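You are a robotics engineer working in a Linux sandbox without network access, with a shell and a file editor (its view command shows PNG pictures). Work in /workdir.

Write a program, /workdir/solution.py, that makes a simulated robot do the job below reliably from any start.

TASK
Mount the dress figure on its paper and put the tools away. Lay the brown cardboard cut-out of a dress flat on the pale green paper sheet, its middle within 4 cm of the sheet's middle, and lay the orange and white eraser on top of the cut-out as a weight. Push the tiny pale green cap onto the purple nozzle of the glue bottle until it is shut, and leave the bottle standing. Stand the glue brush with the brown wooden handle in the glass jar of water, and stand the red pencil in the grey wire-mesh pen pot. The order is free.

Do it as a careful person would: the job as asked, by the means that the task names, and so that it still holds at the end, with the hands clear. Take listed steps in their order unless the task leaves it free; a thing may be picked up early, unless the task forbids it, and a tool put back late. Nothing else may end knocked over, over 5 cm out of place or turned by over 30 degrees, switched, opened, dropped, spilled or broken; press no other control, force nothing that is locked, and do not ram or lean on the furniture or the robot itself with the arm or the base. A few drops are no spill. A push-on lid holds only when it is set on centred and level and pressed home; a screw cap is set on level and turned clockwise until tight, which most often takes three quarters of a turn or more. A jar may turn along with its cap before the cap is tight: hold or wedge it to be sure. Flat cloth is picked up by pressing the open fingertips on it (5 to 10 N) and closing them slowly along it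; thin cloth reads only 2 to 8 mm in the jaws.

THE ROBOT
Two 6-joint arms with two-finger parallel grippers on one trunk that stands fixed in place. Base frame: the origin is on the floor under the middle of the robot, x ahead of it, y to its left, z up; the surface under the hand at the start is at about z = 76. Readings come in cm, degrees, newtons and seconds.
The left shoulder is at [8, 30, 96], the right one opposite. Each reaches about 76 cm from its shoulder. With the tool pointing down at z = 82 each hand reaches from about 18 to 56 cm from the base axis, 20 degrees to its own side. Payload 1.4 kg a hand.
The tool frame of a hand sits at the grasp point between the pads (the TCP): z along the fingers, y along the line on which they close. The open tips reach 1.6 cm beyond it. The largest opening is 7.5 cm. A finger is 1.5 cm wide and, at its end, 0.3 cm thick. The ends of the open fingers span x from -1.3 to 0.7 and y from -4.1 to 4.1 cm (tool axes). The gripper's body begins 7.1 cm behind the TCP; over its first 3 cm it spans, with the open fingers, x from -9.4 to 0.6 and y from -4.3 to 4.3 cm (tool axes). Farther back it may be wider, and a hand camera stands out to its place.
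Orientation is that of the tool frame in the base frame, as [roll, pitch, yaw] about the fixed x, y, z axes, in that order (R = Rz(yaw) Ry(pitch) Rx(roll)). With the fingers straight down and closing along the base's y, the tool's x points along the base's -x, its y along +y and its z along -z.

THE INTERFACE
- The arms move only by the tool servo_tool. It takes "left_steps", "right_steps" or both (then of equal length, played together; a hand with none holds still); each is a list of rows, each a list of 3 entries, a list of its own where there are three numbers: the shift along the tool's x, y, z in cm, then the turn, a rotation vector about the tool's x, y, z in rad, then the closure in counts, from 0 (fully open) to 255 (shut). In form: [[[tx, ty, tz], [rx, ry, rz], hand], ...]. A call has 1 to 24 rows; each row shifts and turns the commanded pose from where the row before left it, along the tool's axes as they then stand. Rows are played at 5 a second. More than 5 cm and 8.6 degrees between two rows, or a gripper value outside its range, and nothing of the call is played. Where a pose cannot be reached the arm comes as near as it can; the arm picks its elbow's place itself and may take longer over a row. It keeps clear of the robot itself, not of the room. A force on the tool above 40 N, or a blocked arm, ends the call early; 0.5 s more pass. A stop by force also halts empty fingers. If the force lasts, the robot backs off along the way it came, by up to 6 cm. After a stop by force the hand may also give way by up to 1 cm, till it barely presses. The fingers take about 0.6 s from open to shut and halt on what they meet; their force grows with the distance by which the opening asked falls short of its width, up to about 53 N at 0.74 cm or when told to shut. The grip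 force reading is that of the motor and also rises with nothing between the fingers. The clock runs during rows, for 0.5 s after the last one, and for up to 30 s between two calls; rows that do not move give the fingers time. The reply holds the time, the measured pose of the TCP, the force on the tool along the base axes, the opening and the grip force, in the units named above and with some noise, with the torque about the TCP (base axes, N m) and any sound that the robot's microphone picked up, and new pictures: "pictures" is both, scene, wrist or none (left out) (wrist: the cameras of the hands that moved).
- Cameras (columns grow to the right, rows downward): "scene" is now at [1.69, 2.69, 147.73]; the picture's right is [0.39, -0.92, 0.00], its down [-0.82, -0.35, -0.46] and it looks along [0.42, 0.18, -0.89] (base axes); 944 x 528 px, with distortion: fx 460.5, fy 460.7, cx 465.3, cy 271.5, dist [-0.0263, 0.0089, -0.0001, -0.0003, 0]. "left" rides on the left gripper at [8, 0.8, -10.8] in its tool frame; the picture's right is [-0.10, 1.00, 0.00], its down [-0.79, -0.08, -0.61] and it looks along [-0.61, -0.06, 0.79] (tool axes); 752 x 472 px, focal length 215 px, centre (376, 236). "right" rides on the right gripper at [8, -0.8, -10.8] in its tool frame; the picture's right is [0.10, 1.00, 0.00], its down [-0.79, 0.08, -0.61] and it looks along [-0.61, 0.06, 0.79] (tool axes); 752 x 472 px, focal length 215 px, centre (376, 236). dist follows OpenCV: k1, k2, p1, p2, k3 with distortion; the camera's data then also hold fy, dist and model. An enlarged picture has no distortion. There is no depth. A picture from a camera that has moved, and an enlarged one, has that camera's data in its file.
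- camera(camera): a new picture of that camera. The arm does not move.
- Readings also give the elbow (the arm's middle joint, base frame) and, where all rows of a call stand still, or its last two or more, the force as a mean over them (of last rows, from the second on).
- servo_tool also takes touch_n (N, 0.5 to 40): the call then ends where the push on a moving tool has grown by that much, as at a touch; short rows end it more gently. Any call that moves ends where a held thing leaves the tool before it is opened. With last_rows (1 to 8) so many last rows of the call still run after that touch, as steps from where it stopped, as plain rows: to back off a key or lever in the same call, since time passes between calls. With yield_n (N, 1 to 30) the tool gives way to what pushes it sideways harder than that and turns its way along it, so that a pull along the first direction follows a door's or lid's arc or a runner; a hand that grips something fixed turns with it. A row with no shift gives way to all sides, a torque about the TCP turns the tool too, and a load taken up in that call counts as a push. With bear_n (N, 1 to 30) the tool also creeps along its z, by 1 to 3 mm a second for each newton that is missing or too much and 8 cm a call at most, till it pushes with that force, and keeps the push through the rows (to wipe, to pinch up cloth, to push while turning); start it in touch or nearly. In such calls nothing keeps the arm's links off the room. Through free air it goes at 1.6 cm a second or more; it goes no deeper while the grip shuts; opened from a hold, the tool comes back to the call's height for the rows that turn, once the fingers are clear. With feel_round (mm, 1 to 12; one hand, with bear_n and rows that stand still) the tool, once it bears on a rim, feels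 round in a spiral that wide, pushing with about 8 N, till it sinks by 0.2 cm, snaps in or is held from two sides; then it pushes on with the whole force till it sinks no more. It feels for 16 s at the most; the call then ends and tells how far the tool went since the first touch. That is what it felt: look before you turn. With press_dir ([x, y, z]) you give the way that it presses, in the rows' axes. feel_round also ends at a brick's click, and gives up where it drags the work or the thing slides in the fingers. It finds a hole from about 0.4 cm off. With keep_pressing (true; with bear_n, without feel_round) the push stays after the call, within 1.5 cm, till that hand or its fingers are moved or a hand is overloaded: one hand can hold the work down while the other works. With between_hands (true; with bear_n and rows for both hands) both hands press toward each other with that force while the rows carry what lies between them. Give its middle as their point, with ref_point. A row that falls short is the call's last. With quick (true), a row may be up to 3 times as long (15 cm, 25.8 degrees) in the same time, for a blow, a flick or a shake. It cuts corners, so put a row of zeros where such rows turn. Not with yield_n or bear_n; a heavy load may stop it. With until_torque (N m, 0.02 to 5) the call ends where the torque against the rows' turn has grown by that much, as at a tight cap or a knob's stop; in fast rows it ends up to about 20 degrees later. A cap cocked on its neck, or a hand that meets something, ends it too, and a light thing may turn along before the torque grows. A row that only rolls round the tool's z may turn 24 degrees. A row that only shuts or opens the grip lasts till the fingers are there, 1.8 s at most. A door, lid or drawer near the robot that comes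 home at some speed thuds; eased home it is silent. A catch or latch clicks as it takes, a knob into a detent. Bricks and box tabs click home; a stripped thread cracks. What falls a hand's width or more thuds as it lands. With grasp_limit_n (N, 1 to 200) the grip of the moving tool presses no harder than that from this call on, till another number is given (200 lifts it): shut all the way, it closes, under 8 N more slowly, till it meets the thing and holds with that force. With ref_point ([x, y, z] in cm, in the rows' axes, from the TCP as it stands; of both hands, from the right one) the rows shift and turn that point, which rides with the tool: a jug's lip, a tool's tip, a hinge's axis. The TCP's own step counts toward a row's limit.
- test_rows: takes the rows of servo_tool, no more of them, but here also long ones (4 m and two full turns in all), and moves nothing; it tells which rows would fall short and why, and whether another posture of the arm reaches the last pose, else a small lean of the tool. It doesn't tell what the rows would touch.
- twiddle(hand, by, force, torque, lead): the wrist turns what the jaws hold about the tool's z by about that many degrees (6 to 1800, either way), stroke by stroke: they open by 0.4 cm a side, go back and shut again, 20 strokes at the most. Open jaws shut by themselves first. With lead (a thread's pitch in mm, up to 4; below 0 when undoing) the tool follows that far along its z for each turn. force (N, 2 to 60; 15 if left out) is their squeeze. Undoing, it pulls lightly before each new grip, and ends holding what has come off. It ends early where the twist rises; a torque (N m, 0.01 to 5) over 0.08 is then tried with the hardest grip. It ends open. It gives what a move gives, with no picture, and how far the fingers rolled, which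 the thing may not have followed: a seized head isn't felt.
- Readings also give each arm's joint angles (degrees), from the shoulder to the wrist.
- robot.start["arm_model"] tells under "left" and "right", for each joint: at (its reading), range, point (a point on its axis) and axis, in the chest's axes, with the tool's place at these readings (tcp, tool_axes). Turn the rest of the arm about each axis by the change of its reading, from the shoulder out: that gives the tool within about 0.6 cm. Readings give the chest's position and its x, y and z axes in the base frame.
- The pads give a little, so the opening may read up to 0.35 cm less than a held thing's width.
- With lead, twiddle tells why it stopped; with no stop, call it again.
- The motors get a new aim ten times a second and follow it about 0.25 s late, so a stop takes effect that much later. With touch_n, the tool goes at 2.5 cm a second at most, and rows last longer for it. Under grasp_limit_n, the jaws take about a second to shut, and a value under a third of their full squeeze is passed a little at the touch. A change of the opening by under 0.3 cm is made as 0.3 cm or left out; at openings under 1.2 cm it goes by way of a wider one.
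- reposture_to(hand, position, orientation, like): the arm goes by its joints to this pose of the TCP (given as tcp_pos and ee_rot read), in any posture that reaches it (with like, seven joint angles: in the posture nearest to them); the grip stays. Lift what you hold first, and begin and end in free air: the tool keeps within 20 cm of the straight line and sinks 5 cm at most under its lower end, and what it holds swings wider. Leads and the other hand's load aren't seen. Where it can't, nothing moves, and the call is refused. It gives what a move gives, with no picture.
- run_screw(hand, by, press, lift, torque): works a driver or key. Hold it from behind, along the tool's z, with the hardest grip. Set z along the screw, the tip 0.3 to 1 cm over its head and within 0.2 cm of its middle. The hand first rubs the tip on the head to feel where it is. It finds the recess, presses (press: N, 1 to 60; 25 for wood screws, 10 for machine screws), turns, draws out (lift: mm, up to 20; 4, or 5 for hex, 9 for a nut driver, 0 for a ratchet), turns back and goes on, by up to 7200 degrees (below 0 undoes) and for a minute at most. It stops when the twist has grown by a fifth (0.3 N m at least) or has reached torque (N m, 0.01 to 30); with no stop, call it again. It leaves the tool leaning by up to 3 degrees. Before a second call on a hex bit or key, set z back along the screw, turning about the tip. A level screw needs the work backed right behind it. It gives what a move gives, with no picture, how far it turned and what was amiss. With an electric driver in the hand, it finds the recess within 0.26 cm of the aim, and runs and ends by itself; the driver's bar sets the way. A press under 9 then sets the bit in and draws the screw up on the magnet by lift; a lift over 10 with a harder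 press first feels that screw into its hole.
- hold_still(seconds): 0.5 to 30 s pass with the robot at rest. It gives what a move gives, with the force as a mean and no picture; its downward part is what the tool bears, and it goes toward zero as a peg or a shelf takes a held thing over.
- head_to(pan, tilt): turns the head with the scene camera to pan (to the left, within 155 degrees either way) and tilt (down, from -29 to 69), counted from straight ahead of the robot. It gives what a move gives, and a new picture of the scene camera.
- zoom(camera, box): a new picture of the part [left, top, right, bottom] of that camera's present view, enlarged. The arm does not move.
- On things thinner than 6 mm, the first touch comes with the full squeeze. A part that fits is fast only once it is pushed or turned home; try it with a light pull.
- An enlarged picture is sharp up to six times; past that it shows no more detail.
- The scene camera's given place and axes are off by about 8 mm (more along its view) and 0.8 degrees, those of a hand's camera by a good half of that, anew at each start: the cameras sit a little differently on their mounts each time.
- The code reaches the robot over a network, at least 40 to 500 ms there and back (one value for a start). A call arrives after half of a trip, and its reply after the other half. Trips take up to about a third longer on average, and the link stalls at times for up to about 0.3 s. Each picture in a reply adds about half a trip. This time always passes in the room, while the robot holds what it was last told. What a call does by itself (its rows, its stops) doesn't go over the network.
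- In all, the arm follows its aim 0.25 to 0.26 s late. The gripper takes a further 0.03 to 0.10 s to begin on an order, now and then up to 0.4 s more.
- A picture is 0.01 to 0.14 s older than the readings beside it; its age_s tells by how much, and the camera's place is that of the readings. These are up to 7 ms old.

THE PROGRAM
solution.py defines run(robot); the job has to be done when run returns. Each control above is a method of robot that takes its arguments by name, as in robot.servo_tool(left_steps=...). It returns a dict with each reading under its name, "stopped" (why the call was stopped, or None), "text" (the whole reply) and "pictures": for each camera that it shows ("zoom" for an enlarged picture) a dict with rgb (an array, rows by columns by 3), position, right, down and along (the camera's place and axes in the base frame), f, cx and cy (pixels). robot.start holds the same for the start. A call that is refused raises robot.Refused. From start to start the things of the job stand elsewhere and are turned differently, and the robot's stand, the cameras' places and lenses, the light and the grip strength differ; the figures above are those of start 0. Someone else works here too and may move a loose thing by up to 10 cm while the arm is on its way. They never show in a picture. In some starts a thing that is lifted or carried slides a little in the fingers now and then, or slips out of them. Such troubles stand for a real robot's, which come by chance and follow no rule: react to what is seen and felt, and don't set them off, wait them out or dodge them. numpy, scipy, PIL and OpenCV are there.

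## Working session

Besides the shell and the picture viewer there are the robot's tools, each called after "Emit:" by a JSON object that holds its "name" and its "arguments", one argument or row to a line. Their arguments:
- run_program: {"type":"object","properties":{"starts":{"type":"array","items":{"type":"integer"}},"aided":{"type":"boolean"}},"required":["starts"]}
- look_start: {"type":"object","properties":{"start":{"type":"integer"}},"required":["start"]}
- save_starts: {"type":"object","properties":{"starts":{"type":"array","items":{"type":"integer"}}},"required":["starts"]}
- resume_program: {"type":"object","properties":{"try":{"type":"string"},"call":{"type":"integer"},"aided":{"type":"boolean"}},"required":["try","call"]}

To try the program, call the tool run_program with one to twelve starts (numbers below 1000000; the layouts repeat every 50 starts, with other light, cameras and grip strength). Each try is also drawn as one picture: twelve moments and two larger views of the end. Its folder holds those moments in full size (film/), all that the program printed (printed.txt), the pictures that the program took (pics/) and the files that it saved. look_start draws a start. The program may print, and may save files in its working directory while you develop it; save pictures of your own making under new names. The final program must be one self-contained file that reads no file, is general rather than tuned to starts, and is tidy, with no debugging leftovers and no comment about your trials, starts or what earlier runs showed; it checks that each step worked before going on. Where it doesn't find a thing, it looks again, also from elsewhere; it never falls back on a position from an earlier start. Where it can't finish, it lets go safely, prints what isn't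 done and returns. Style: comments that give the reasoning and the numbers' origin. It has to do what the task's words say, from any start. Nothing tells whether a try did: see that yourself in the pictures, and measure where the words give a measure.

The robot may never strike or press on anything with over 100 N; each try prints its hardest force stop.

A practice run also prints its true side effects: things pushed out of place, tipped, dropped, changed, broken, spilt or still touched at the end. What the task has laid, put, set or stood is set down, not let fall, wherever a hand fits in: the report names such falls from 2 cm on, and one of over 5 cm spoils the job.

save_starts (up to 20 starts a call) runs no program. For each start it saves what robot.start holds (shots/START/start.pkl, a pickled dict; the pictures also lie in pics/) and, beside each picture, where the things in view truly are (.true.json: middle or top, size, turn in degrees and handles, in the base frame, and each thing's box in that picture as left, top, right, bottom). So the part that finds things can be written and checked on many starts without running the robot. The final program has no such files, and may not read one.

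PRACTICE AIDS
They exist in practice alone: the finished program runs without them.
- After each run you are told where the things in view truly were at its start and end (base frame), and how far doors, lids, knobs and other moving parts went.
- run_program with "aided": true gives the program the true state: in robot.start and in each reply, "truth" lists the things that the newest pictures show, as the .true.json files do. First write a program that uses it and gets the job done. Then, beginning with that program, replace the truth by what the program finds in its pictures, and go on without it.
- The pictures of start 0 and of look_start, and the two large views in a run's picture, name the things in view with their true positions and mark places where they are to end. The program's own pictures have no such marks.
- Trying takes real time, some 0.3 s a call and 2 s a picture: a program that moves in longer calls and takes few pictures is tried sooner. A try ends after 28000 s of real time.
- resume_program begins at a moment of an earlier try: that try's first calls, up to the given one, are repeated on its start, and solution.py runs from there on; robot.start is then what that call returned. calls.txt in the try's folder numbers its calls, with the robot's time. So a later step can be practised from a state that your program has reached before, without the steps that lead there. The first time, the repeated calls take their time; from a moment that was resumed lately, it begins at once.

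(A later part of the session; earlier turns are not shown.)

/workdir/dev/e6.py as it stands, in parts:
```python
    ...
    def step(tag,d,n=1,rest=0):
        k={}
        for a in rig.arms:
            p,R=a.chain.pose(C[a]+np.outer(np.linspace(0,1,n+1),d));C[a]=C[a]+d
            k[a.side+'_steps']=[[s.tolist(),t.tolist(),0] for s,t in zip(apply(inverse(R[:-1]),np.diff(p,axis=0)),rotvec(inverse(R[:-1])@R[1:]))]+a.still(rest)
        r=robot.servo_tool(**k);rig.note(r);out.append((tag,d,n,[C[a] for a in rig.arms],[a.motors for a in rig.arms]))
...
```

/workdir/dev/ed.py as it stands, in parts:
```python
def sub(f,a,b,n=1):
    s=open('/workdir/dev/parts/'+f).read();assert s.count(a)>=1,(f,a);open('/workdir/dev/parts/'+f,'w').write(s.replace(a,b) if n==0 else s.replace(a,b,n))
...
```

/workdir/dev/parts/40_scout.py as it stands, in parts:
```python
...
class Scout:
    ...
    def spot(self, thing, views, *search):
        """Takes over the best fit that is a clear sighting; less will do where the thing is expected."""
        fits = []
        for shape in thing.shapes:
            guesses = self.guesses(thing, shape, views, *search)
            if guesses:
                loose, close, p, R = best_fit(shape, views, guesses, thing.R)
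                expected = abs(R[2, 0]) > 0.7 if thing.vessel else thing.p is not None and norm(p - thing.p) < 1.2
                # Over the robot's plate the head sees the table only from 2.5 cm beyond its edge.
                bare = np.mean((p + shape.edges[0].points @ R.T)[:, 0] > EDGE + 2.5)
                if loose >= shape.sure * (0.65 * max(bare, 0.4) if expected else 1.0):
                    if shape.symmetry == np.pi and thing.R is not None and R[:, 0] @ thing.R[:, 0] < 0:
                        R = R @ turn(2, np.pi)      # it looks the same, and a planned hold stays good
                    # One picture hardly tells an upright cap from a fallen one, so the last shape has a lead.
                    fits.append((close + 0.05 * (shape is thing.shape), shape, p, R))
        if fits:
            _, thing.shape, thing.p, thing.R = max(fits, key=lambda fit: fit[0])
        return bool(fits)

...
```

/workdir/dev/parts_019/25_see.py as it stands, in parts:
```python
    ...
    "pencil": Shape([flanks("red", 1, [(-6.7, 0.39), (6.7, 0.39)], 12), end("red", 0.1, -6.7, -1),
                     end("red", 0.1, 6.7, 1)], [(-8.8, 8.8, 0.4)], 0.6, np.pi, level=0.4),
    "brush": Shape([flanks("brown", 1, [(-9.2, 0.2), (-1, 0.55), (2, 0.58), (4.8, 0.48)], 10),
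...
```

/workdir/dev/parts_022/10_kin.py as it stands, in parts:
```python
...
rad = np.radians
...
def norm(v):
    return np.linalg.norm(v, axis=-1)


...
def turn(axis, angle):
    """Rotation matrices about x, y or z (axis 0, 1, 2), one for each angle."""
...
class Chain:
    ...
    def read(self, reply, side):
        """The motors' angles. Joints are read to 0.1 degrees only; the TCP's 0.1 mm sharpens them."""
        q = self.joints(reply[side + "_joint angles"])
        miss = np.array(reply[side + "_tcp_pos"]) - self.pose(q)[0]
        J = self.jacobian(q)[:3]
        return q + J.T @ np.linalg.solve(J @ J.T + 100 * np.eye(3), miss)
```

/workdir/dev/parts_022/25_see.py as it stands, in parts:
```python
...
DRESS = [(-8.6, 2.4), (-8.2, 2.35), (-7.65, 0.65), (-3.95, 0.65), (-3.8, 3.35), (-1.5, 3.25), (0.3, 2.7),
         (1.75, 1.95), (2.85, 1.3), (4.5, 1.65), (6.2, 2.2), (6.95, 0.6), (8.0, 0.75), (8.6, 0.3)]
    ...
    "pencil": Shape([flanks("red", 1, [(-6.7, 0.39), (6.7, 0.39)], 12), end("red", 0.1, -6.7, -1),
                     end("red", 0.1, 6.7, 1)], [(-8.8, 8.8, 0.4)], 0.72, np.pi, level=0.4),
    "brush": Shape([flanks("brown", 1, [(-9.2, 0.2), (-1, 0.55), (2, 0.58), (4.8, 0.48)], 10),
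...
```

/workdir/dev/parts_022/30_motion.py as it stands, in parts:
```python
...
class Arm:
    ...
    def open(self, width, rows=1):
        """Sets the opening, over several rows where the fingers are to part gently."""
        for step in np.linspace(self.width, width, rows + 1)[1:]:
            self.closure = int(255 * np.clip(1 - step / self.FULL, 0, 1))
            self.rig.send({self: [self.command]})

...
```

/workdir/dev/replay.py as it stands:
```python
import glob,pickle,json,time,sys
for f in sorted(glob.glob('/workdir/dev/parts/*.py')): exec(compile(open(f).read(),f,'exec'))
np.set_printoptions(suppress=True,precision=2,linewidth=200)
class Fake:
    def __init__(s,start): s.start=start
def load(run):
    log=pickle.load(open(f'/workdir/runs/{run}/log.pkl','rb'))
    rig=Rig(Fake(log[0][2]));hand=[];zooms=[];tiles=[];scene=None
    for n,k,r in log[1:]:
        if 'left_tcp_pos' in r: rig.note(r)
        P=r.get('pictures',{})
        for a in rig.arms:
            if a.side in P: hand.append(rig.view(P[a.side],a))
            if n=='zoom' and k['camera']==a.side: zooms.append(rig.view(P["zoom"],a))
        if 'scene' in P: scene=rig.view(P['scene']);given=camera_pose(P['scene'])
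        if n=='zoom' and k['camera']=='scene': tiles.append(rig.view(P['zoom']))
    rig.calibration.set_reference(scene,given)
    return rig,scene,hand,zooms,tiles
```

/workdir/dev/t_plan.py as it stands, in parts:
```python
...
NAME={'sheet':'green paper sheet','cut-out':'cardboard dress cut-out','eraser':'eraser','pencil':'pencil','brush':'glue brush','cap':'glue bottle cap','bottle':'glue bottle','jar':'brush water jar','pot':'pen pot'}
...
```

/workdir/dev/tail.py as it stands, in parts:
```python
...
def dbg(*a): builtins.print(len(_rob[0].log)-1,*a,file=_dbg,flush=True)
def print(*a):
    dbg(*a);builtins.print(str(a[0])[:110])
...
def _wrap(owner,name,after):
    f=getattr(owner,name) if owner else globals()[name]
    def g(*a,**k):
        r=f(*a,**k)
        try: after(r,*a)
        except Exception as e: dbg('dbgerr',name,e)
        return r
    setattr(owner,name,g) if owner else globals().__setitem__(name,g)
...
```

Emit:
{"name": "run_program", "arguments": {
  "starts": [301,304,306,307,310,311,312,315],
  "aided": true
}}

```text
start 301: the program ran to its end; ended at 309 s after 150 calls; force stops 0; side effects: none; picture: runs/023_start301/film.png
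truly, at the start (base frame, cm): cardboard dress cut-out middle [45.0, -15.0, 76.2], turned 0.0 degrees; green paper sheet middle [29.0, -12.0, 76.2], its own corners [[18.1, 2.6, 76.1], [18.9, -27.0, 77.0], [39.9, -26.3, 77.4], [39.1, 3.1, 76.1]], 100% lying open; eraser middle [46.7, -1.3, 76.6], turned -86.0 degrees; glue bottle middle [38.4, 6.5, 82.4], turned 68.0 degrees; glue brush middle [37.9, 39.9, 76.6], turned 162.0 degrees; brush water jar middle [55.1, -0.4, 80.4], turned 126.0 degrees; pencil middle [29.0, 30.3, 76.4], turned 18.0 degrees; pen pot middle [52.6, 16.6, 80.9], turned -63.0 degrees; glue bottle cap middle [33.0, 10.0, 77.1], turned -90.0 degrees; masking tape roll middle [60.0, 35.0, 76.9], turned -90.0 degrees; rolled paper rose middle [52.0, -53.5, 76.6], turned -90.0 degrees; rolled paper rose middle [58.5, -52.5, 76.6], turned -90.0 degrees; cardboard base middle [29.9, 59.8, 76.5], turned 0.0 degrees; rolled paper rose middle [56.5, -57.5, 76.6], turned -90.0 degrees; photo frame middle [72.6, 26.6, 76.5], turned -90.0 degrees; lake photo middle [51.5, 61.5, 76.1], its own corners [[46.3, 64.1, 76.0], [47.1, 57.7, 76.0], [56.7, 58.9, 76.0], [55.9, 65.3, 76.0]], 100% lying open
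truly, at the end (base frame, cm): cardboard dress cut-out middle [28.3, -12.5, 76.2], turned -10.0 degrees; green paper sheet middle [28.9, -11.2, 76.1], its own corners [[18.4, 3.6, 76.1], [18.4, -26.0, 76.9], [39.4, -25.9, 77.3], [39.4, 3.6, 76.1]], 100% lying open; eraser middle [28.0, -14.2, 76.9], turned -101.0 degrees; glue bottle middle [38.3, 6.5, 82.4], turned 68.0 degrees; glue brush middle [57.2, -0.5, 84.3], turned -178.0 degrees; brush water jar middle [55.1, -0.4, 80.4], turned 126.0 degrees; pencil middle [53.4, 15.1, 83.6], turned -82.0 degrees; pen pot middle [52.6, 16.6, 80.9], turned -63.0 degrees; cardboard base middle [29.9, 59.8, 76.5], turned 0.0 degrees; lake photo middle [51.5, 61.5, 76.1], its own corners [[46.3, 64.1, 76.0], [47.1, 57.7, 76.0], [56.7, 58.9, 76.0], [55.9, 65.3, 76.0]], 100% lying open
truly, parts that move: glue gun stand turns from 0 (shut) to 95 (open) degrees: 0.2 at the start, 0.2 to 0.2 on the way, 0.2 at the end; printer power key slides from 0 (shut) to 2 (open) mm: -0 at the start, -0 to -0 on the way, -0 at the end; printer print key slides from 0 (shut) to 2 (open) mm: -0 at the start, -0 to -0 on the way, -0 at the end
Done: all five steps are checked.

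start 304: the program ran to its end; ended at 376 s after 206 calls; force stops 0; side effects: none; picture: runs/023_start304/film.png
truly, at the start (base frame, cm): cardboard dress cut-out middle [44.0, -10.8, 76.2], turned 50.0 degrees; green paper sheet middle [24.0, -7.0, 76.2], its own corners [[13.1, 7.6, 76.1], [13.9, -22.0, 77.0], [34.9, -21.3, 77.4], [34.1, 8.1, 76.1]], 100% lying open; eraser middle [58.2, -4.0, 76.6], turned 155.0 degrees; glue bottle middle [43.6, 16.7, 82.4], turned 121.0 degrees; glue brush middle [25.7, 36.2, 76.6], turned -54.0 degrees; brush water jar middle [41.1, 4.8, 80.4], turned 43.0 degrees; pencil middle [24.4, 21.3, 76.4], turned 178.0 degrees; pen pot middle [54.5, 17.4, 80.9], turned -3.0 degrees; masking tape roll middle [55.0, 40.0, 76.9], turned -90.0 degrees; glue bottle cap middle [28.0, 15.0, 77.1], turned -90.0 degrees; rolled paper rose middle [47.0, -48.5, 76.6], turned -90.0 degrees; rolled paper rose middle [53.5, -47.5, 76.6], turned -90.0 degrees; rolled paper rose middle [51.5, -52.5, 76.6], turned -90.0 degrees; photo frame middle [67.6, 31.6, 76.5], turned -90.0 degrees; wooden star middle [59.6, -52.6, 76.2], turned -50.0 degrees; ruler middle [71.5, -30.0, 76.1], turned -91.0 degrees
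truly, at the end (base frame, cm): cardboard dress cut-out middle [23.5, -6.6, 76.2], turned -180.0 degrees; green paper sheet middle [23.9, -7.0, 76.1], its own corners [[13.0, 7.6, 76.1], [13.8, -22.0, 77.0], [34.8, -21.3, 77.4], [34.0, 8.1, 76.1]], 100% lying open; eraser middle [24.3, -7.0, 77.0], turned -84.0 degrees; glue bottle middle [43.6, 16.7, 82.4], turned 121.0 degrees; glue brush middle [40.2, 6.6, 84.3], turned -68.0 degrees; brush water jar middle [41.1, 4.8, 80.4], turned 43.0 degrees; pencil middle [54.9, 15.9, 83.5], turned 102.0 degrees; pen pot middle [54.5, 17.4, 80.9], turned -3.0 degrees; cardboard base middle [24.9, 64.8, 76.5], turned 0.0 degrees; lake photo middle [46.5, 66.5, 76.1], its own corners [[41.3, 69.1, 76.0], [42.1, 62.7, 76.0], [51.7, 63.9, 76.0], [50.9, 70.3, 76.0]], 100% lying open; rolled paper rose middle [47.0, -48.5, 76.6], turned -90.0 degrees; rolled paper rose middle [51.5, -52.5, 76.6], turned -90.0 degrees; poppies photo middle [47.5, 76.0, 76.2], its own corners [[43.2, 79.9, 76.0], [42.2, 73.6, 76.0], [51.8, 72.1, 76.0], [52.8, 78.4, 76.0]], 100% lying open
truly, parts that move: glue gun switch slides from 0 (shut) to 7 (open) mm: 0 at the start, 0 to 0 on the way, 0 at the end; glue gun stand turns from 0 (shut) to 95 (open) degrees: 0.2 at the start, 0.2 to 0.2 on the way, 0.2 at the end; glue gun trigger slides from 0 (shut) to 11 (open) mm: -0 at the start, -0 to -0 on the way, -0 at the end; glue stick in the gun slides from 0 (shut) to 52 (open) mm: 0 at the start, 0 to 0 on the way, 0 at the end; printer print key slides from 0 (shut) to 2 (open) mm: -0 at the start, -0 to -0 on the way, -0 at the end; printer power key slides from 0 (shut) to 2 (open) mm: -0 at the start, -0 to -0 on the way, -0 at the end; printer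 lid turns from 0 (shut) to 105 (open) degrees: -0 at the start, -0 to -0 on the way, -0 at the end
Done: all five steps are checked.

start 306: the program ran to its end; ended at 607 s after 248 calls; force stops 0; side effects: none; picture: runs/023_start306/film.png
truly, at the start (base frame, cm): cardboard dress cut-out middle [52.2, -18.3, 76.2], turned 73.0 degrees; green paper sheet middle [29.0, -12.0, 76.2], its own corners [[18.1, 2.6, 76.1], [18.9, -27.0, 77.0], [39.9, -26.3, 77.4], [39.1, 3.1, 76.1]], 100% lying open; eraser middle [65.8, -10.9, 76.6], turned -42.0 degrees; glue bottle middle [42.0, 13.4, 82.4], turned 77.0 degrees; glue brush middle [40.4, 38.6, 76.6], turned -14.0 degrees; brush water jar middle [50.9, -1.9, 80.4], turned -67.0 degrees; pencil middle [36.4, 22.0, 76.4], turned 4.0 degrees; pen pot middle [54.4, 11.3, 80.9], turned -38.0 degrees; glue bottle cap middle [33.0, 10.0, 77.1], turned -90.0 degrees; masking tape roll middle [60.0, 35.0, 76.9], turned -90.0 degrees; rolled paper rose middle [52.0, -53.5, 76.6], turned -90.0 degrees; rolled paper rose middle [58.5, -52.5, 76.6], turned -90.0 degrees; cardboard base middle [29.9, 59.8, 76.5], turned 0.0 degrees; rolled paper rose middle [56.5, -57.5, 76.6], turned -90.0 degrees; photo frame middle [72.6, 26.6, 76.5], turned -90.0 degrees; lake photo middle [51.5, 61.5, 76.1], its own corners [[46.3, 64.1, 76.0], [47.1, 57.7, 76.0], [56.7, 58.9, 76.0], [55.9, 65.3, 76.0]], 100% lying open
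truly, at the end (base frame, cm): cardboard dress cut-out middle [28.5, -12.0, 76.2], turned 139.0 degrees; green paper sheet middle [28.7, -12.0, 76.1], its own corners [[17.9, 2.6, 76.1], [18.5, -26.9, 77.0], [39.5, -26.4, 77.4], [38.9, 3.1, 76.2]], 100% lying open; eraser middle [29.1, -10.5, 76.9], turned 89.0 degrees; glue bottle middle [42.0, 13.4, 82.4], turned 77.0 degrees; glue brush middle [52.6, -0.7, 84.3], turned -146.0 degrees; brush water jar middle [50.9, -1.9, 80.4], turned -67.0 degrees; pencil middle [54.9, 9.8, 83.6], turned -66.0 degrees; pen pot middle [54.4, 11.3, 80.9], turned -38.0 degrees; cardboard base middle [29.9, 59.8, 76.5], turned 0.0 degrees; lake photo middle [51.5, 61.5, 76.1], its own corners [[46.3, 64.1, 76.0], [47.1, 57.7, 76.0], [56.7, 58.9, 76.0], [55.9, 65.3, 76.0]], 100% lying open; rolled paper rose middle [52.0, -53.5, 76.6], turned -90.0 degrees
truly, parts that move: glue gun stand turns from 0 (shut) to 95 (open) degrees: 0.2 at the start, 0.2 to 0.2 on the way, 0.2 at the end; printer print key slides from 0 (shut) to 2 (open) mm: -0 at the start, -0 to -0 on the way, -0 at the end; glue gun switch slides from 0 (shut) to 7 (open) mm: 0 at the start, 0 to 0 on the way, 0 at the end; printer power key slides from 0 (shut) to 2 (open) mm: -0 at the start, -0 to -0 on the way, -0 at the end
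Looking again: stopped in row 5 (left hand): the held thing left the tool; the commanded pose is now the measu
Looking again: the brush is not to be seen from above
Done: all five steps are checked.

start 307: the program ran to its end; ended at 403 s after 191 calls; force stops 0; side effects: none; picture: runs/023_start307/film.png
truly, at the start (base frame, cm): cardboard dress cut-out middle [46.8, -14.7, 76.2], turned -178.0 degrees; green paper sheet middle [29.0, -12.0, 76.2], its own corners [[18.1, 2.6, 76.1], [18.9, -27.0, 77.0], [39.9, -26.3, 77.4], [39.1, 3.1, 76.1]], 100% lying open; eraser middle [57.8, -0.2, 76.6], turned -74.0 degrees; glue bottle middle [43.3, 10.3, 82.4], turned -49.0 degrees; glue brush middle [47.7, 28.6, 76.6], turned 52.0 degrees; brush water jar middle [47.9, -1.8, 80.4], turned -9.0 degrees; pencil middle [28.2, 29.4, 76.4], turned -88.0 degrees; pen pot middle [55.6, 10.8, 80.9], turned 2.0 degrees; masking tape roll middle [60.0, 35.0, 76.9], turned -90.0 degrees; glue bottle cap middle [33.0, 10.0, 77.1], turned -90.0 degrees; rolled paper rose middle [52.0, -53.5, 76.6], turned -90.0 degrees; rolled paper rose middle [58.5, -52.5, 76.6], turned -90.0 degrees; cardboard base middle [29.9, 59.8, 76.5], turned 0.0 degrees; rolled paper rose middle [56.5, -57.5, 76.6], turned -90.0 degrees; photo frame middle [72.6, 26.6, 76.5], turned -90.0 degrees; lake photo middle [51.5, 61.5, 76.1], its own corners [[46.3, 64.1, 76.0], [47.1, 57.7, 76.0], [56.7, 58.9, 76.0], [55.9, 65.3, 76.0]], 100% lying open
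truly, at the end (base frame, cm): cardboard dress cut-out middle [28.4, -12.2, 76.2], turned -91.0 degrees; green paper sheet middle [28.8, -12.0, 76.1], its own corners [[18.0, 2.6, 76.1], [18.6, -27.0, 77.0], [39.6, -26.4, 77.4], [39.0, 3.0, 76.1]], 100% lying open; eraser middle [28.6, -12.4, 76.9], turned -3.0 degrees; glue bottle middle [43.2, 10.4, 82.4], turned -50.0 degrees; glue brush middle [45.7, -2.4, 84.6], turned 8.0 degrees; brush water jar middle [47.9, -1.8, 80.4], turned -9.0 degrees; pencil middle [56.2, 9.3, 83.6], turned -68.0 degrees; pen pot middle [55.6, 10.8, 80.9], turned 2.0 degrees; cardboard base middle [29.9, 59.8, 76.5], turned 0.0 degrees; lake photo middle [51.5, 61.5, 76.1], its own corners [[46.3, 64.1, 76.0], [47.1, 57.7, 76.0], [56.7, 58.9, 76.0], [55.9, 65.3, 76.0]], 100% lying open; rolled paper rose middle [52.0, -53.5, 76.6], turned -90.0 degrees
truly, parts that move: glue gun stand turns from 0 (shut) to 95 (open) degrees: 0.2 at the start, 0.2 to 0.2 on the way, 0.2 at the end; printer power key slides from 0 (shut) to 2 (open) mm: -0 at the start, -0 to -0 on the way, -0 at the end; printer print key slides from 0 (shut) to 2 (open) mm: -0 at the start, -0 to -0 on the way, -0 at the end
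Looking again: the cut-out is not to be seen from above
Done: all five steps are checked.

start 310: the program ran to its end; ended at 350 s after 186 calls; force stops 0; side effects: none; picture: runs/023_start310/film.png
truly, at the start (base frame, cm): cardboard dress cut-out middle [40.0, -20.0, 76.2], turned 0.0 degrees; green paper sheet middle [24.0, -17.0, 76.2], its own corners [[13.1, -2.4, 76.1], [13.9, -32.0, 77.0], [34.9, -31.3, 77.4], [34.1, -1.9, 76.1]], 100% lying open; eraser middle [50.6, -19.6, 76.6], turned 9.0 degrees; glue bottle middle [38.3, -6.5, 82.4], turned 143.0 degrees; glue brush middle [40.3, 37.1, 76.6], turned 24.0 degrees; brush water jar middle [55.6, -9.4, 80.4], turned -11.0 degrees; pencil middle [25.5, 15.0, 76.4], turned 148.0 degrees; pen pot middle [46.8, 11.3, 80.9], turned -100.0 degrees; masking tape roll middle [55.0, 30.0, 76.9], turned -90.0 degrees; glue bottle cap middle [28.0, 5.0, 77.1], turned -90.0 degrees; lake photo middle [46.5, 56.5, 76.1], its own corners [[41.3, 59.1, 76.0], [42.1, 52.7, 76.0], [51.7, 53.9, 76.0], [50.9, 60.3, 76.0]], 100% lying open; cardboard strut middle [60.0, 51.0, 76.2], turned -102.0 degrees; cardboard base middle [24.9, 54.8, 76.5], turned 0.0 degrees; rolled paper rose middle [47.0, -58.5, 76.6], turned -90.0 degrees; photo frame middle [67.6, 21.6, 76.5], turned -90.0 degrees; rolled paper rose middle [53.5, -57.5, 76.6], turned -90.0 degrees
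truly, at the end (base frame, cm): cardboard dress cut-out middle [23.9, -17.2, 76.2], turned 162.0 degrees; green paper sheet middle [23.5, -16.8, 76.1], its own corners [[11.9, -2.9, 76.1], [14.3, -32.4, 77.1], [35.2, -30.5, 77.4], [32.8, -1.2, 76.2]], 100% lying open; eraser middle [24.4, -16.0, 76.9], turned 58.0 degrees; glue bottle middle [38.2, -6.5, 82.4], turned 143.0 degrees; glue brush middle [56.5, -11.2, 84.3], turned 123.0 degrees; brush water jar middle [55.6, -9.4, 80.4], turned -11.0 degrees; pencil middle [48.1, 12.0, 83.5], turned -149.0 degrees; pen pot middle [46.8, 11.3, 80.9], turned -100.0 degrees; cardboard base middle [24.9, 54.8, 76.5], turned 0.0 degrees; lake photo middle [46.5, 56.5, 76.1], its own corners [[41.3, 59.1, 76.0], [42.1, 52.7, 76.0], [51.7, 53.9, 76.0], [50.9, 60.3, 76.0]], 100% lying open; rolled paper rose middle [47.0, -58.5, 76.6], turned -90.0 degrees; poppies photo middle [47.5, 66.0, 76.2], its own corners [[43.2, 69.9, 76.0], [42.2, 63.6, 76.0], [51.8, 62.1, 76.0], [52.8, 68.4, 76.0]], 100% lying open; rolled paper rose middle [51.5, -62.5, 76.6], turned -90.0 degrees
truly, parts that move: printer power key slides from 0 (shut) to 2 (open) mm: -0 at the start, -0 to -0 on the way, -0 at the end; printer print key slides from 0 (shut) to 2 (open) mm: -0 at the start, -0 to -0 on the way, -0 at the end; glue stick in the gun slides from 0 (shut) to 52 (open) mm: 0 at the start, 0 to 0 on the way, 0 at the end; glue gun switch slides from 0 (shut) to 7 (open) mm: 0 at the start, 0 to 0 on the way, 0 at the end; glue gun stand turns from 0 (shut) to 95 (open) degrees: 0.2 at the start, 0.2 to 0.2 on the way, 0.2 at the end
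Looking again: the pencil is not to be seen from above
Done: all five steps are checked.

start 311: the program ran to its end; ended at 398 s after 190 calls; force stops 0; side effects: none; picture: runs/023_start311/film.png
truly, at the start (base frame, cm): cardboard dress cut-out middle [44.8, -28.8, 76.2], turned 8.0 degrees; green paper sheet middle [29.0, -17.0, 76.2], its own corners [[18.1, -2.4, 76.1], [18.9, -32.0, 77.0], [39.9, -31.3, 77.4], [39.1, -1.9, 76.1]], 100% lying open; eraser middle [45.1, -11.5, 76.6], turned 31.0 degrees; glue bottle middle [46.9, -5.5, 82.4], turned -174.0 degrees; glue brush middle [31.0, 26.9, 76.6], turned 154.0 degrees; brush water jar middle [62.8, -7.3, 80.4], turned -169.0 degrees; pencil middle [52.5, 18.1, 76.4], turned -156.0 degrees; pen pot middle [60.2, 4.5, 80.9], turned -58.0 degrees; masking tape roll middle [60.0, 30.0, 76.9], turned -90.0 degrees; glue bottle cap middle [33.0, 5.0, 77.1], turned -90.0 degrees; cardboard base middle [29.9, 54.8, 76.5], turned 0.0 degrees; lake photo middle [51.5, 56.5, 76.1], its own corners [[46.3, 59.1, 76.0], [47.1, 52.7, 76.0], [56.7, 53.9, 76.0], [55.9, 60.3, 76.0]], 100% lying open; rolled paper rose middle [52.0, -58.5, 76.6], turned -90.0 degrees; cardboard strut middle [65.0, 51.0, 76.2], turned -102.0 degrees; rolled paper rose middle [58.5, -57.5, 76.6], turned -90.0 degrees; photo frame middle [72.6, 21.6, 76.5], turned -90.0 degrees
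truly, at the end (base frame, cm): cardboard dress cut-out middle [28.5, -16.9, 76.2], turned -90.0 degrees; green paper sheet middle [29.0, -17.0, 76.1], its own corners [[18.1, -2.4, 76.1], [18.8, -31.9, 77.0], [39.8, -31.3, 77.4], [39.1, -1.9, 76.1]], 100% lying open; eraser middle [27.3, -16.2, 76.9], turned 111.0 degrees; glue bottle middle [46.9, -5.5, 82.4], turned -173.0 degrees; glue brush middle [64.8, -6.9, 84.3], turned -167.0 degrees; brush water jar middle [62.8, -7.3, 80.4], turned -169.0 degrees; pencil middle [60.2, 2.9, 83.5], turned 97.0 degrees; pen pot middle [60.2, 4.5, 80.9], turned -58.0 degrees; cardboard base middle [29.9, 54.8, 76.5], turned 0.0 degrees; lake photo middle [51.5, 56.5, 76.1], its own corners [[46.3, 59.1, 76.0], [47.1, 52.7, 76.0], [56.7, 53.9, 76.0], [55.9, 60.3, 76.0]], 100% lying open; rolled paper rose middle [52.0, -58.5, 76.6], turned -90.0 degrees; poppies photo middle [52.5, 66.0, 76.2], its own corners [[48.2, 69.9, 76.0], [47.2, 63.6, 76.0], [56.8, 62.1, 76.0], [57.8, 68.4, 76.0]], 100% lying open
truly, parts that move: printer power key slides from 0 (shut) to 2 (open) mm: -0 at the start, -0 to -0 on the way, -0 at the end; glue gun switch slides from 0 (shut) to 7 (open) mm: 0 at the start, 0 to 0 on the way, 0 at the end; printer print key slides from 0 (shut) to 2 (open) mm: -0 at the start, -0 to -0 on the way, -0 at the end; printer lid turns from 0 (shut) to 105 (open) degrees: -0 at the start, -0 to -0 on the way, -0 at the end
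Looking again: stopped in row 7 (left hand): the held thing left the tool; the commanded pose is now the measu
Done: all five steps are checked.

start 312: the program ran to its end; ended at 282 s after 150 calls; force stops 0; side effects: none; picture: runs/023_start312/film.png
truly, at the start (base frame, cm): cardboard dress cut-out middle [52.6, -26.5, 76.2], turned 3.0 degrees; green paper sheet middle [34.0, -17.0, 76.2], its own corners [[23.1, -2.4, 76.1], [23.9, -32.0, 77.0], [44.9, -31.3, 77.4], [44.1, -1.9, 76.1]], 100% lying open; eraser middle [61.9, -21.3, 76.6], turned 126.0 degrees; glue bottle middle [32.2, 7.9, 82.4], turned 126.0 degrees; glue brush middle [54.4, 35.0, 76.6], turned 71.0 degrees; brush water jar middle [56.7, 1.3, 80.4], turned 100.0 degrees; pencil middle [38.4, 22.2, 76.4], turned 46.0 degrees; pen pot middle [69.1, 0.5, 80.9], turned -68.0 degrees; glue bottle cap middle [38.0, 5.0, 77.1], turned -90.0 degrees; masking tape roll middle [65.0, 30.0, 76.9], turned -90.0 degrees; cardboard base middle [34.9, 54.8, 76.5], turned 0.0 degrees; lake photo middle [56.5, 56.5, 76.1], its own corners [[51.3, 59.1, 76.0], [52.1, 52.7, 76.0], [61.7, 53.9, 76.0], [60.9, 60.3, 76.0]], 100% lying open; rolled paper rose middle [57.0, -58.5, 76.6], turned -90.0 degrees; rolled paper rose middle [63.5, -57.5, 76.6], turned -90.0 degrees; cardboard strut middle [70.0, 51.0, 76.2], turned -102.0 degrees; photo frame middle [77.6, 21.6, 76.5], turned -90.0 degrees
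truly, at the end (base frame, cm): cardboard dress cut-out middle [33.5, -17.3, 76.2], turned -91.0 degrees; green paper sheet middle [34.1, -16.9, 76.1], its own corners [[23.2, -2.3, 76.1], [24.0, -31.9, 77.0], [45.0, -31.2, 77.4], [44.2, -1.8, 76.1]], 100% lying open; eraser middle [31.6, -18.5, 76.9], turned -131.0 degrees; glue bottle middle [32.2, 7.9, 82.4], turned 126.0 degrees; glue brush middle [57.5, -0.5, 84.3], turned 114.0 degrees; brush water jar middle [56.7, 1.3, 80.4], turned 100.0 degrees; pencil middle [68.3, 2.0, 83.6], turned 94.0 degrees; pen pot middle [69.1, 0.5, 80.9], turned -68.0 degrees; cardboard base middle [34.9, 54.8, 76.5], turned 0.0 degrees
truly, parts that move: glue gun stand turns from 0 (shut) to 95 (open) degrees: 0.2 at the start, 0.2 to 0.2 on the way, 0.2 at the end; printer print key slides from 0 (shut) to 2 (open) mm: -0 at the start, -0 to -0 on the way, -0 at the end; printer power key slides from 0 (shut) to 2 (open) mm: -0 at the start, -0 to -0 on the way, -0 at the end; printer lid turns from 0 (shut) to 105 (open) degrees: -0 at the start, -0 to -0 on the way, -0 at the end
Done: all five steps are checked.

start 315: the program ran to its end; ended at 362 s after 190 calls; force stops 0; side effects: none; picture: runs/023_start315/film.png
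truly, at the start (base frame, cm): cardboard dress cut-out middle [50.1, -22.0, 76.2], turned 29.0 degrees; green paper sheet middle [29.0, -12.0, 76.2], its own corners [[18.1, 2.6, 76.1], [18.9, -27.0, 77.0], [39.9, -26.3, 77.4], [39.1, 3.1, 76.1]], 100% lying open; eraser middle [58.1, -6.3, 76.6], turned -65.0 degrees; glue bottle middle [43.0, -3.0, 82.4], turned 149.0 degrees; glue brush middle [32.7, 43.8, 76.6], turned -12.0 degrees; brush water jar middle [65.2, -1.9, 80.4], turned -87.0 degrees; pencil middle [49.8, 15.1, 76.4], turned -141.0 degrees; pen pot middle [66.8, 8.9, 80.9], turned 105.0 degrees; masking tape roll middle [60.0, 35.0, 76.9], turned -90.0 degrees; glue bottle cap middle [33.0, 10.0, 77.1], turned -90.0 degrees; rolled paper rose middle [52.0, -53.5, 76.6], turned -90.0 degrees; rolled paper rose middle [58.5, -52.5, 76.6], turned -90.0 degrees; cardboard base middle [29.9, 59.8, 76.5], turned 0.0 degrees; rolled paper rose middle [56.5, -57.5, 76.6], turned -90.0 degrees; photo frame middle [72.6, 26.6, 76.5], turned -90.0 degrees; lake photo middle [51.5, 61.5, 76.1], its own corners [[46.3, 64.1, 76.0], [47.1, 57.7, 76.0], [56.7, 58.9, 76.0], [55.9, 65.3, 76.0]], 100% lying open
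truly, at the end (base frame, cm): cardboard dress cut-out middle [29.1, -12.6, 76.2], turned 31.0 degrees; green paper sheet middle [29.0, -12.6, 76.1], its own corners [[18.2, 2.0, 76.2], [18.9, -27.5, 77.0], [39.9, -26.9, 77.4], [39.2, 2.5, 76.1]], 100% lying open; eraser middle [29.9, -14.5, 76.9], turned -79.0 degrees; glue bottle middle [43.0, -3.0, 82.4], turned 150.0 degrees; glue brush middle [67.4, -0.9, 85.1], turned -145.0 degrees; brush water jar middle [65.2, -1.9, 80.4], turned -87.0 degrees; pencil middle [67.9, 7.8, 83.6], turned -44.0 degrees; pen pot middle [66.8, 8.9, 80.9], turned 105.0 degrees; cardboard base middle [29.9, 59.8, 76.5], turned 0.0 degrees; lake photo middle [51.5, 61.5, 76.1], its own corners [[46.3, 64.1, 76.0], [47.1, 57.7, 76.0], [56.7, 58.9, 76.0], [55.9, 65.3, 76.0]], 100% lying open; rolled paper rose middle [52.0, -53.5, 76.6], turned -90.0 degrees
truly, parts that move: glue gun stand turns from 0 (shut) to 95 (open) degrees: 0.2 at the start, 0.2 to 0.2 on the way, 0.2 at the end; printer power key slides from 0 (shut) to 2 (open) mm: -0 at the start, -0 to -0 on the way, -0 at the end; printer lid turns from 0 (shut) to 105 (open) degrees: -0 at the start, -0 to -0 on the way, -0 at the end; printer print key slides from 0 (shut) to 2 (open) mm: -0 at the start, -0 to -0 on the way, -0 at the end
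Looking again: the cut-out is not to be seen from above
Done: all five steps are checked.
```

```bash
cd /workdir; cat > dev/judge.py <<'E'
# usage: judge.py RUNPREFIX : last truths of aided logs
exec(open('/workdir/dev/t_plan.py').read().split("if __name__")[0])
for run in sorted(glob.glob(f'/workdir/runs/{sys.argv[1]}*')):
    log=pickle.load(open(run+'/log.pkl','rb'));T={};T0={};mv={}
    for n,k,r in log:
        for t in r.get('truth',[]):
            T[t['name']]=t;T0.setdefault(t['name'],t)
    if not T: print(run,'no truth');continue
    g=lambda n:T[NAME[n]];c=lambda n:np.array(g(n)['centre'])
    R=turn(2,rad(g('cut-out')['yaw']+90));e=(c('eraser')-c('cut-out'))@R;ey=(g('eraser')['yaw']-g('cut-out')['yaw']-90+90)%180-90
    m=np.interp(e[0],*np.transpose(DRESS),0,0)-abs(e[1])
    snap=any('snap' in (r.get('heard') or '') for n,k,r in log);F=max(norm(np.array(r[s+'_wrist_force'])) for n,k,r in log for s in('left','right') if s+'_wrist_force' in r)
    mv={n:round(float(norm((c(n)-T0[NAME[n]]['centre'])[:2])),1) for n in('sheet','bottle','jar','pot')}
    print(run[14:],f"fig {norm((c('cut-out')-c('sheet'))[:2]):.1f} t{g('cut-out')['tilt']} er {e[:2].round(1)} y{ey:.0f} m{m:.1f} t{g('eraser')['tilt']} snap {snap}",*(f"{s} z{g(s)['foot_top_z']}" for s in('pencil','brush')),{k:v for k,v in mv.items() if v>.4},f'F{F:.0f}',[k for k in T if k not in NAME.values() and norm(np.array(T[k]['centre'])-T0[k]['centre'])>.5 and 'rose' not in k and 'star' not in k and 'heart' not in k])
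E
python3 dev/judge.py 023; for s in 306 311; do grep -n -E "Looking|lifted|over|SLID|NOT|lift_off|make_way|False|plan" runs/023_start$s/debug.txt | cut -c1-190 | sed 's/^[0-9]*://' | awk '/Looking/{p=1} p' | head -32; echo; done
```

```text
023_start301 fig 1.4 t0 er [-1.7  0. ] y-1 m3.3 t0 snap True pencil z[76.3, 91.0] brush z[76.2, 92.4] {'sheet': 0.8} F18 []
023_start304 fig 0.6 t0 er [0.4 0.8] y6 m1.8 t0 snap True pencil z[76.2, 90.8] brush z[76.2, 92.4] {} F21 []
023_start306 fig 0.2 t0 er [-1.5 -0.5] y40 m2.7 t0 snap True pencil z[76.3, 90.9] brush z[76.2, 92.4] {} F17 []
023_start307 fig 0.4 t0 er [ 0.2 -0.2] y-2 m2.5 t0 snap True pencil z[76.3, 90.9] brush z[76.2, 93.1] {} F26 []
023_start310 fig 0.6 t0 er [-1.3  0.1] y-14 m3.1 t0 snap True pencil z[76.2, 90.8] brush z[76.2, 92.4] {'sheet': 0.5} F18 []
023_start311 fig 0.5 t0 er [-1.2  0.7] y-69 m2.5 t0 snap True pencil z[76.2, 90.7] brush z[76.2, 92.4] {} F19 []
023_start312 fig 0.7 t0 er [-1.9 -1.2] y50 m2.0 t0 snap True pencil z[76.3, 90.9] brush z[76.2, 92.4] {} F22 []
023_start315 fig 0.1 t0 er [-2.   0.3] y-20 m3.0 t0 snap True pencil z[76.3, 90.8] brush z[76.2, 94.0] {'sheet': 0.6} F16 []
113 Looking again: stopped in row 5 (left hand): the held thing left the tool; the commanded pose is now the measured one
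138    spot pencil 11 False 0.35/0.29 [ 72.   -51.44  76.4 ] ([37.4, 21.8, 76.4], 4.0, 36)
138    spot pencil 11 False 0.69/0.62 [37.28 22.03 76.4 ] ([37.4, 21.8, 76.4], 4.0, 36)
156    spot pencil 11 False 0.42/0.32 [ 72.03 -51.53  76.4 ] ([37.4, 21.8, 76.4], 4.0, 36)
156    spot pencil 11 False 0.58/0.53 [37.62 22.12 76.4 ] ([37.4, 21.8, 76.4], 4.0, 36)
156  plan StandIn brush 1.9 left
159    spot brush hand False 0.00/0.00 [39.97 38.94 76.6 ] ([44.0, 31.4, 76.5], -15.0, 9)
160   measure brush False
160 Looking again: the brush is not to be seen from above
180    spot pencil 11 False 0.37/0.30 [ 71.78 -51.34  76.4 ] ([37.4, 21.8, 76.4], 4.0, 36)
180  plan StandIn pencil 0.3 left
189 lifted pencil l tilt10 w0.56 bel [37.3  22.15 80.66] true ([37.1, 21.9, 80.5], 4.0, 25) tgt (array([54.2 , 11.45, 76.  ]), ([54.4, 11.3, 80.9], -38.0, 0))
193   SLID pencil [-0.27  0.    1.7 ] [ -0. -18.  -0.] ([55.0, 8.5, 95.6], -77.0, 88)
197 over pencil l tilt44 w0.56 bel [54.75 10.52 96.76] true ([55.0, 10.4, 95.8], -60.0, 72) tgt (array([54.2 , 11.45, 76.  ]), ([54.4, 11.3, 80.9], -38.0, 0))
210  plan StandIn brush 2.6 left
222 lifted brush l tilt20 w0.59 bel [43.65 31.56 81.  ] true ([44.1, 31.4, 80.9], -15.0, 9) tgt (array([50.65, -1.73, 76.  ]), ([50.9, -1.9, 80.4], -67.0, 0))
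224   make_way [ 38.77 -10.87 104.7 ]
228   measure jar False
229   make_way [ 49.5    3.33 114.35]
231   make_way [ 38.81 -10.51 104.25]
235   measure jar False
235 over brush l tilt61 w0.59 bel [51.51 -1.04 96.95] true ([51.7, -1.5, 96.5], -154.0, 82) tgt (array([50.6 , -1.65, 76.  ]), ([50.9, -1.9, 80.4], -67.0, 0))

57 Looking again: stopped in row 7 (left hand): the held thing left the tool; the commanded pose is now the measured one
83  plan WeighDown eraser 2.9 right
92 lifted eraser r tilt40 w2.15 bel [ 42.44 -12.12  80.89] true ([43.4, -12.0, 80.9], 32.0, 1) tgt (array([ 28.28, -16.84,  76.  ]), ([28.5, -17.0, 76.3], -90.0, 1))
95 over eraser r tilt40 w2.15 bel [ 27.33 -17.07  80.67] true ([27.7, -16.6, 80.7], 111.0, 1) tgt (array([ 27.94, -16.66,  76.  ]), ([28.5, -17.0, 76.3], -90.0, 1))
106  plan CapBottle cap 0.8 right
117 lifted cap r tilt10 w1.17 bel [32.52  4.91 80.28] true ([33.0, 4.7, 81.2], -82.0, 3) tgt (array([47.17, -5.68, 76.  ]), ([46.9, -5.5, 82.4], -174.0, 0))
122 over cap r tilt10 w1.17 bel [47.27 -5.67 90.19] true ([47.6, -5.8, 91.3], 78.0, 3) tgt (array([46.52, -5.25, 76.  ]), ([46.9, -5.5, 82.4], -174.0, 0))
133  plan StandIn pencil 0.8 left
141 lifted pencil l tilt10 w0.61 bel [52.   18.42 80.73] true ([52.4, 18.1, 80.5], -157.0, 1) tgt (array([59.97,  4.7 , 76.  ]), ([60.2, 4.5, 80.9], -58.0, 0))
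146 over pencil l tilt82 w0.6 bel [60.37  3.38 97.14] true ([60.6, 3.1, 97.0], 101.0, 72) tgt (array([59.97,  4.7 , 76.  ]), ([60.2, 4.5, 80.9], -58.0, 0))
162  plan StandIn brush 1.2 left
170 lifted brush l tilt10 w0.53 bel [30.24 27.48 80.88] true ([30.9, 27.1, 80.7], 153.0, 1) tgt (array([62.42, -7.15, 76.  ]), ([62.8, -7.3, 80.4], -169.0, 0))
175 over brush l tilt71 w0.53 bel [63.86 -6.34 96.47] true ([64.0, -6.4, 96.0], -155.0, 80) tgt (array([62.42, -7.15, 76.  ]), ([62.8, -7.3, 80.4], -169.0, 0))
```

```bash
cd /workdir; cat > /tmp/e.py <<'E'
exec(open('/workdir/dev/ed.py').read())
sub('25_see.py','[(-8.8, 8.8, 0.4)], 0.72, np.pi','[(-8.8, 8.8, 0.4)], 0.6, np.pi')
sub('40_scout.py','''                if loose >= shape.sure * (0.65 * max(bare, 0.4) if expected else 1.0):
''','''                if loose >= shape.sure * (1.0 if not expected else 0.8 if thing.vessel else 0.65 * max(bare, 0.4)):
''')
E
python3 /tmp/e.py; cat >> dev/tail.py <<'E'
_re=[]
def _repick(r,job,step):
    if step is job.mounting and not _re: _re.append(1);step.thing.laid=False;dbg('REPICK')
_wrap(Job,'put',_repick)
E
dev/build.sh
```

```text
(no output)
```

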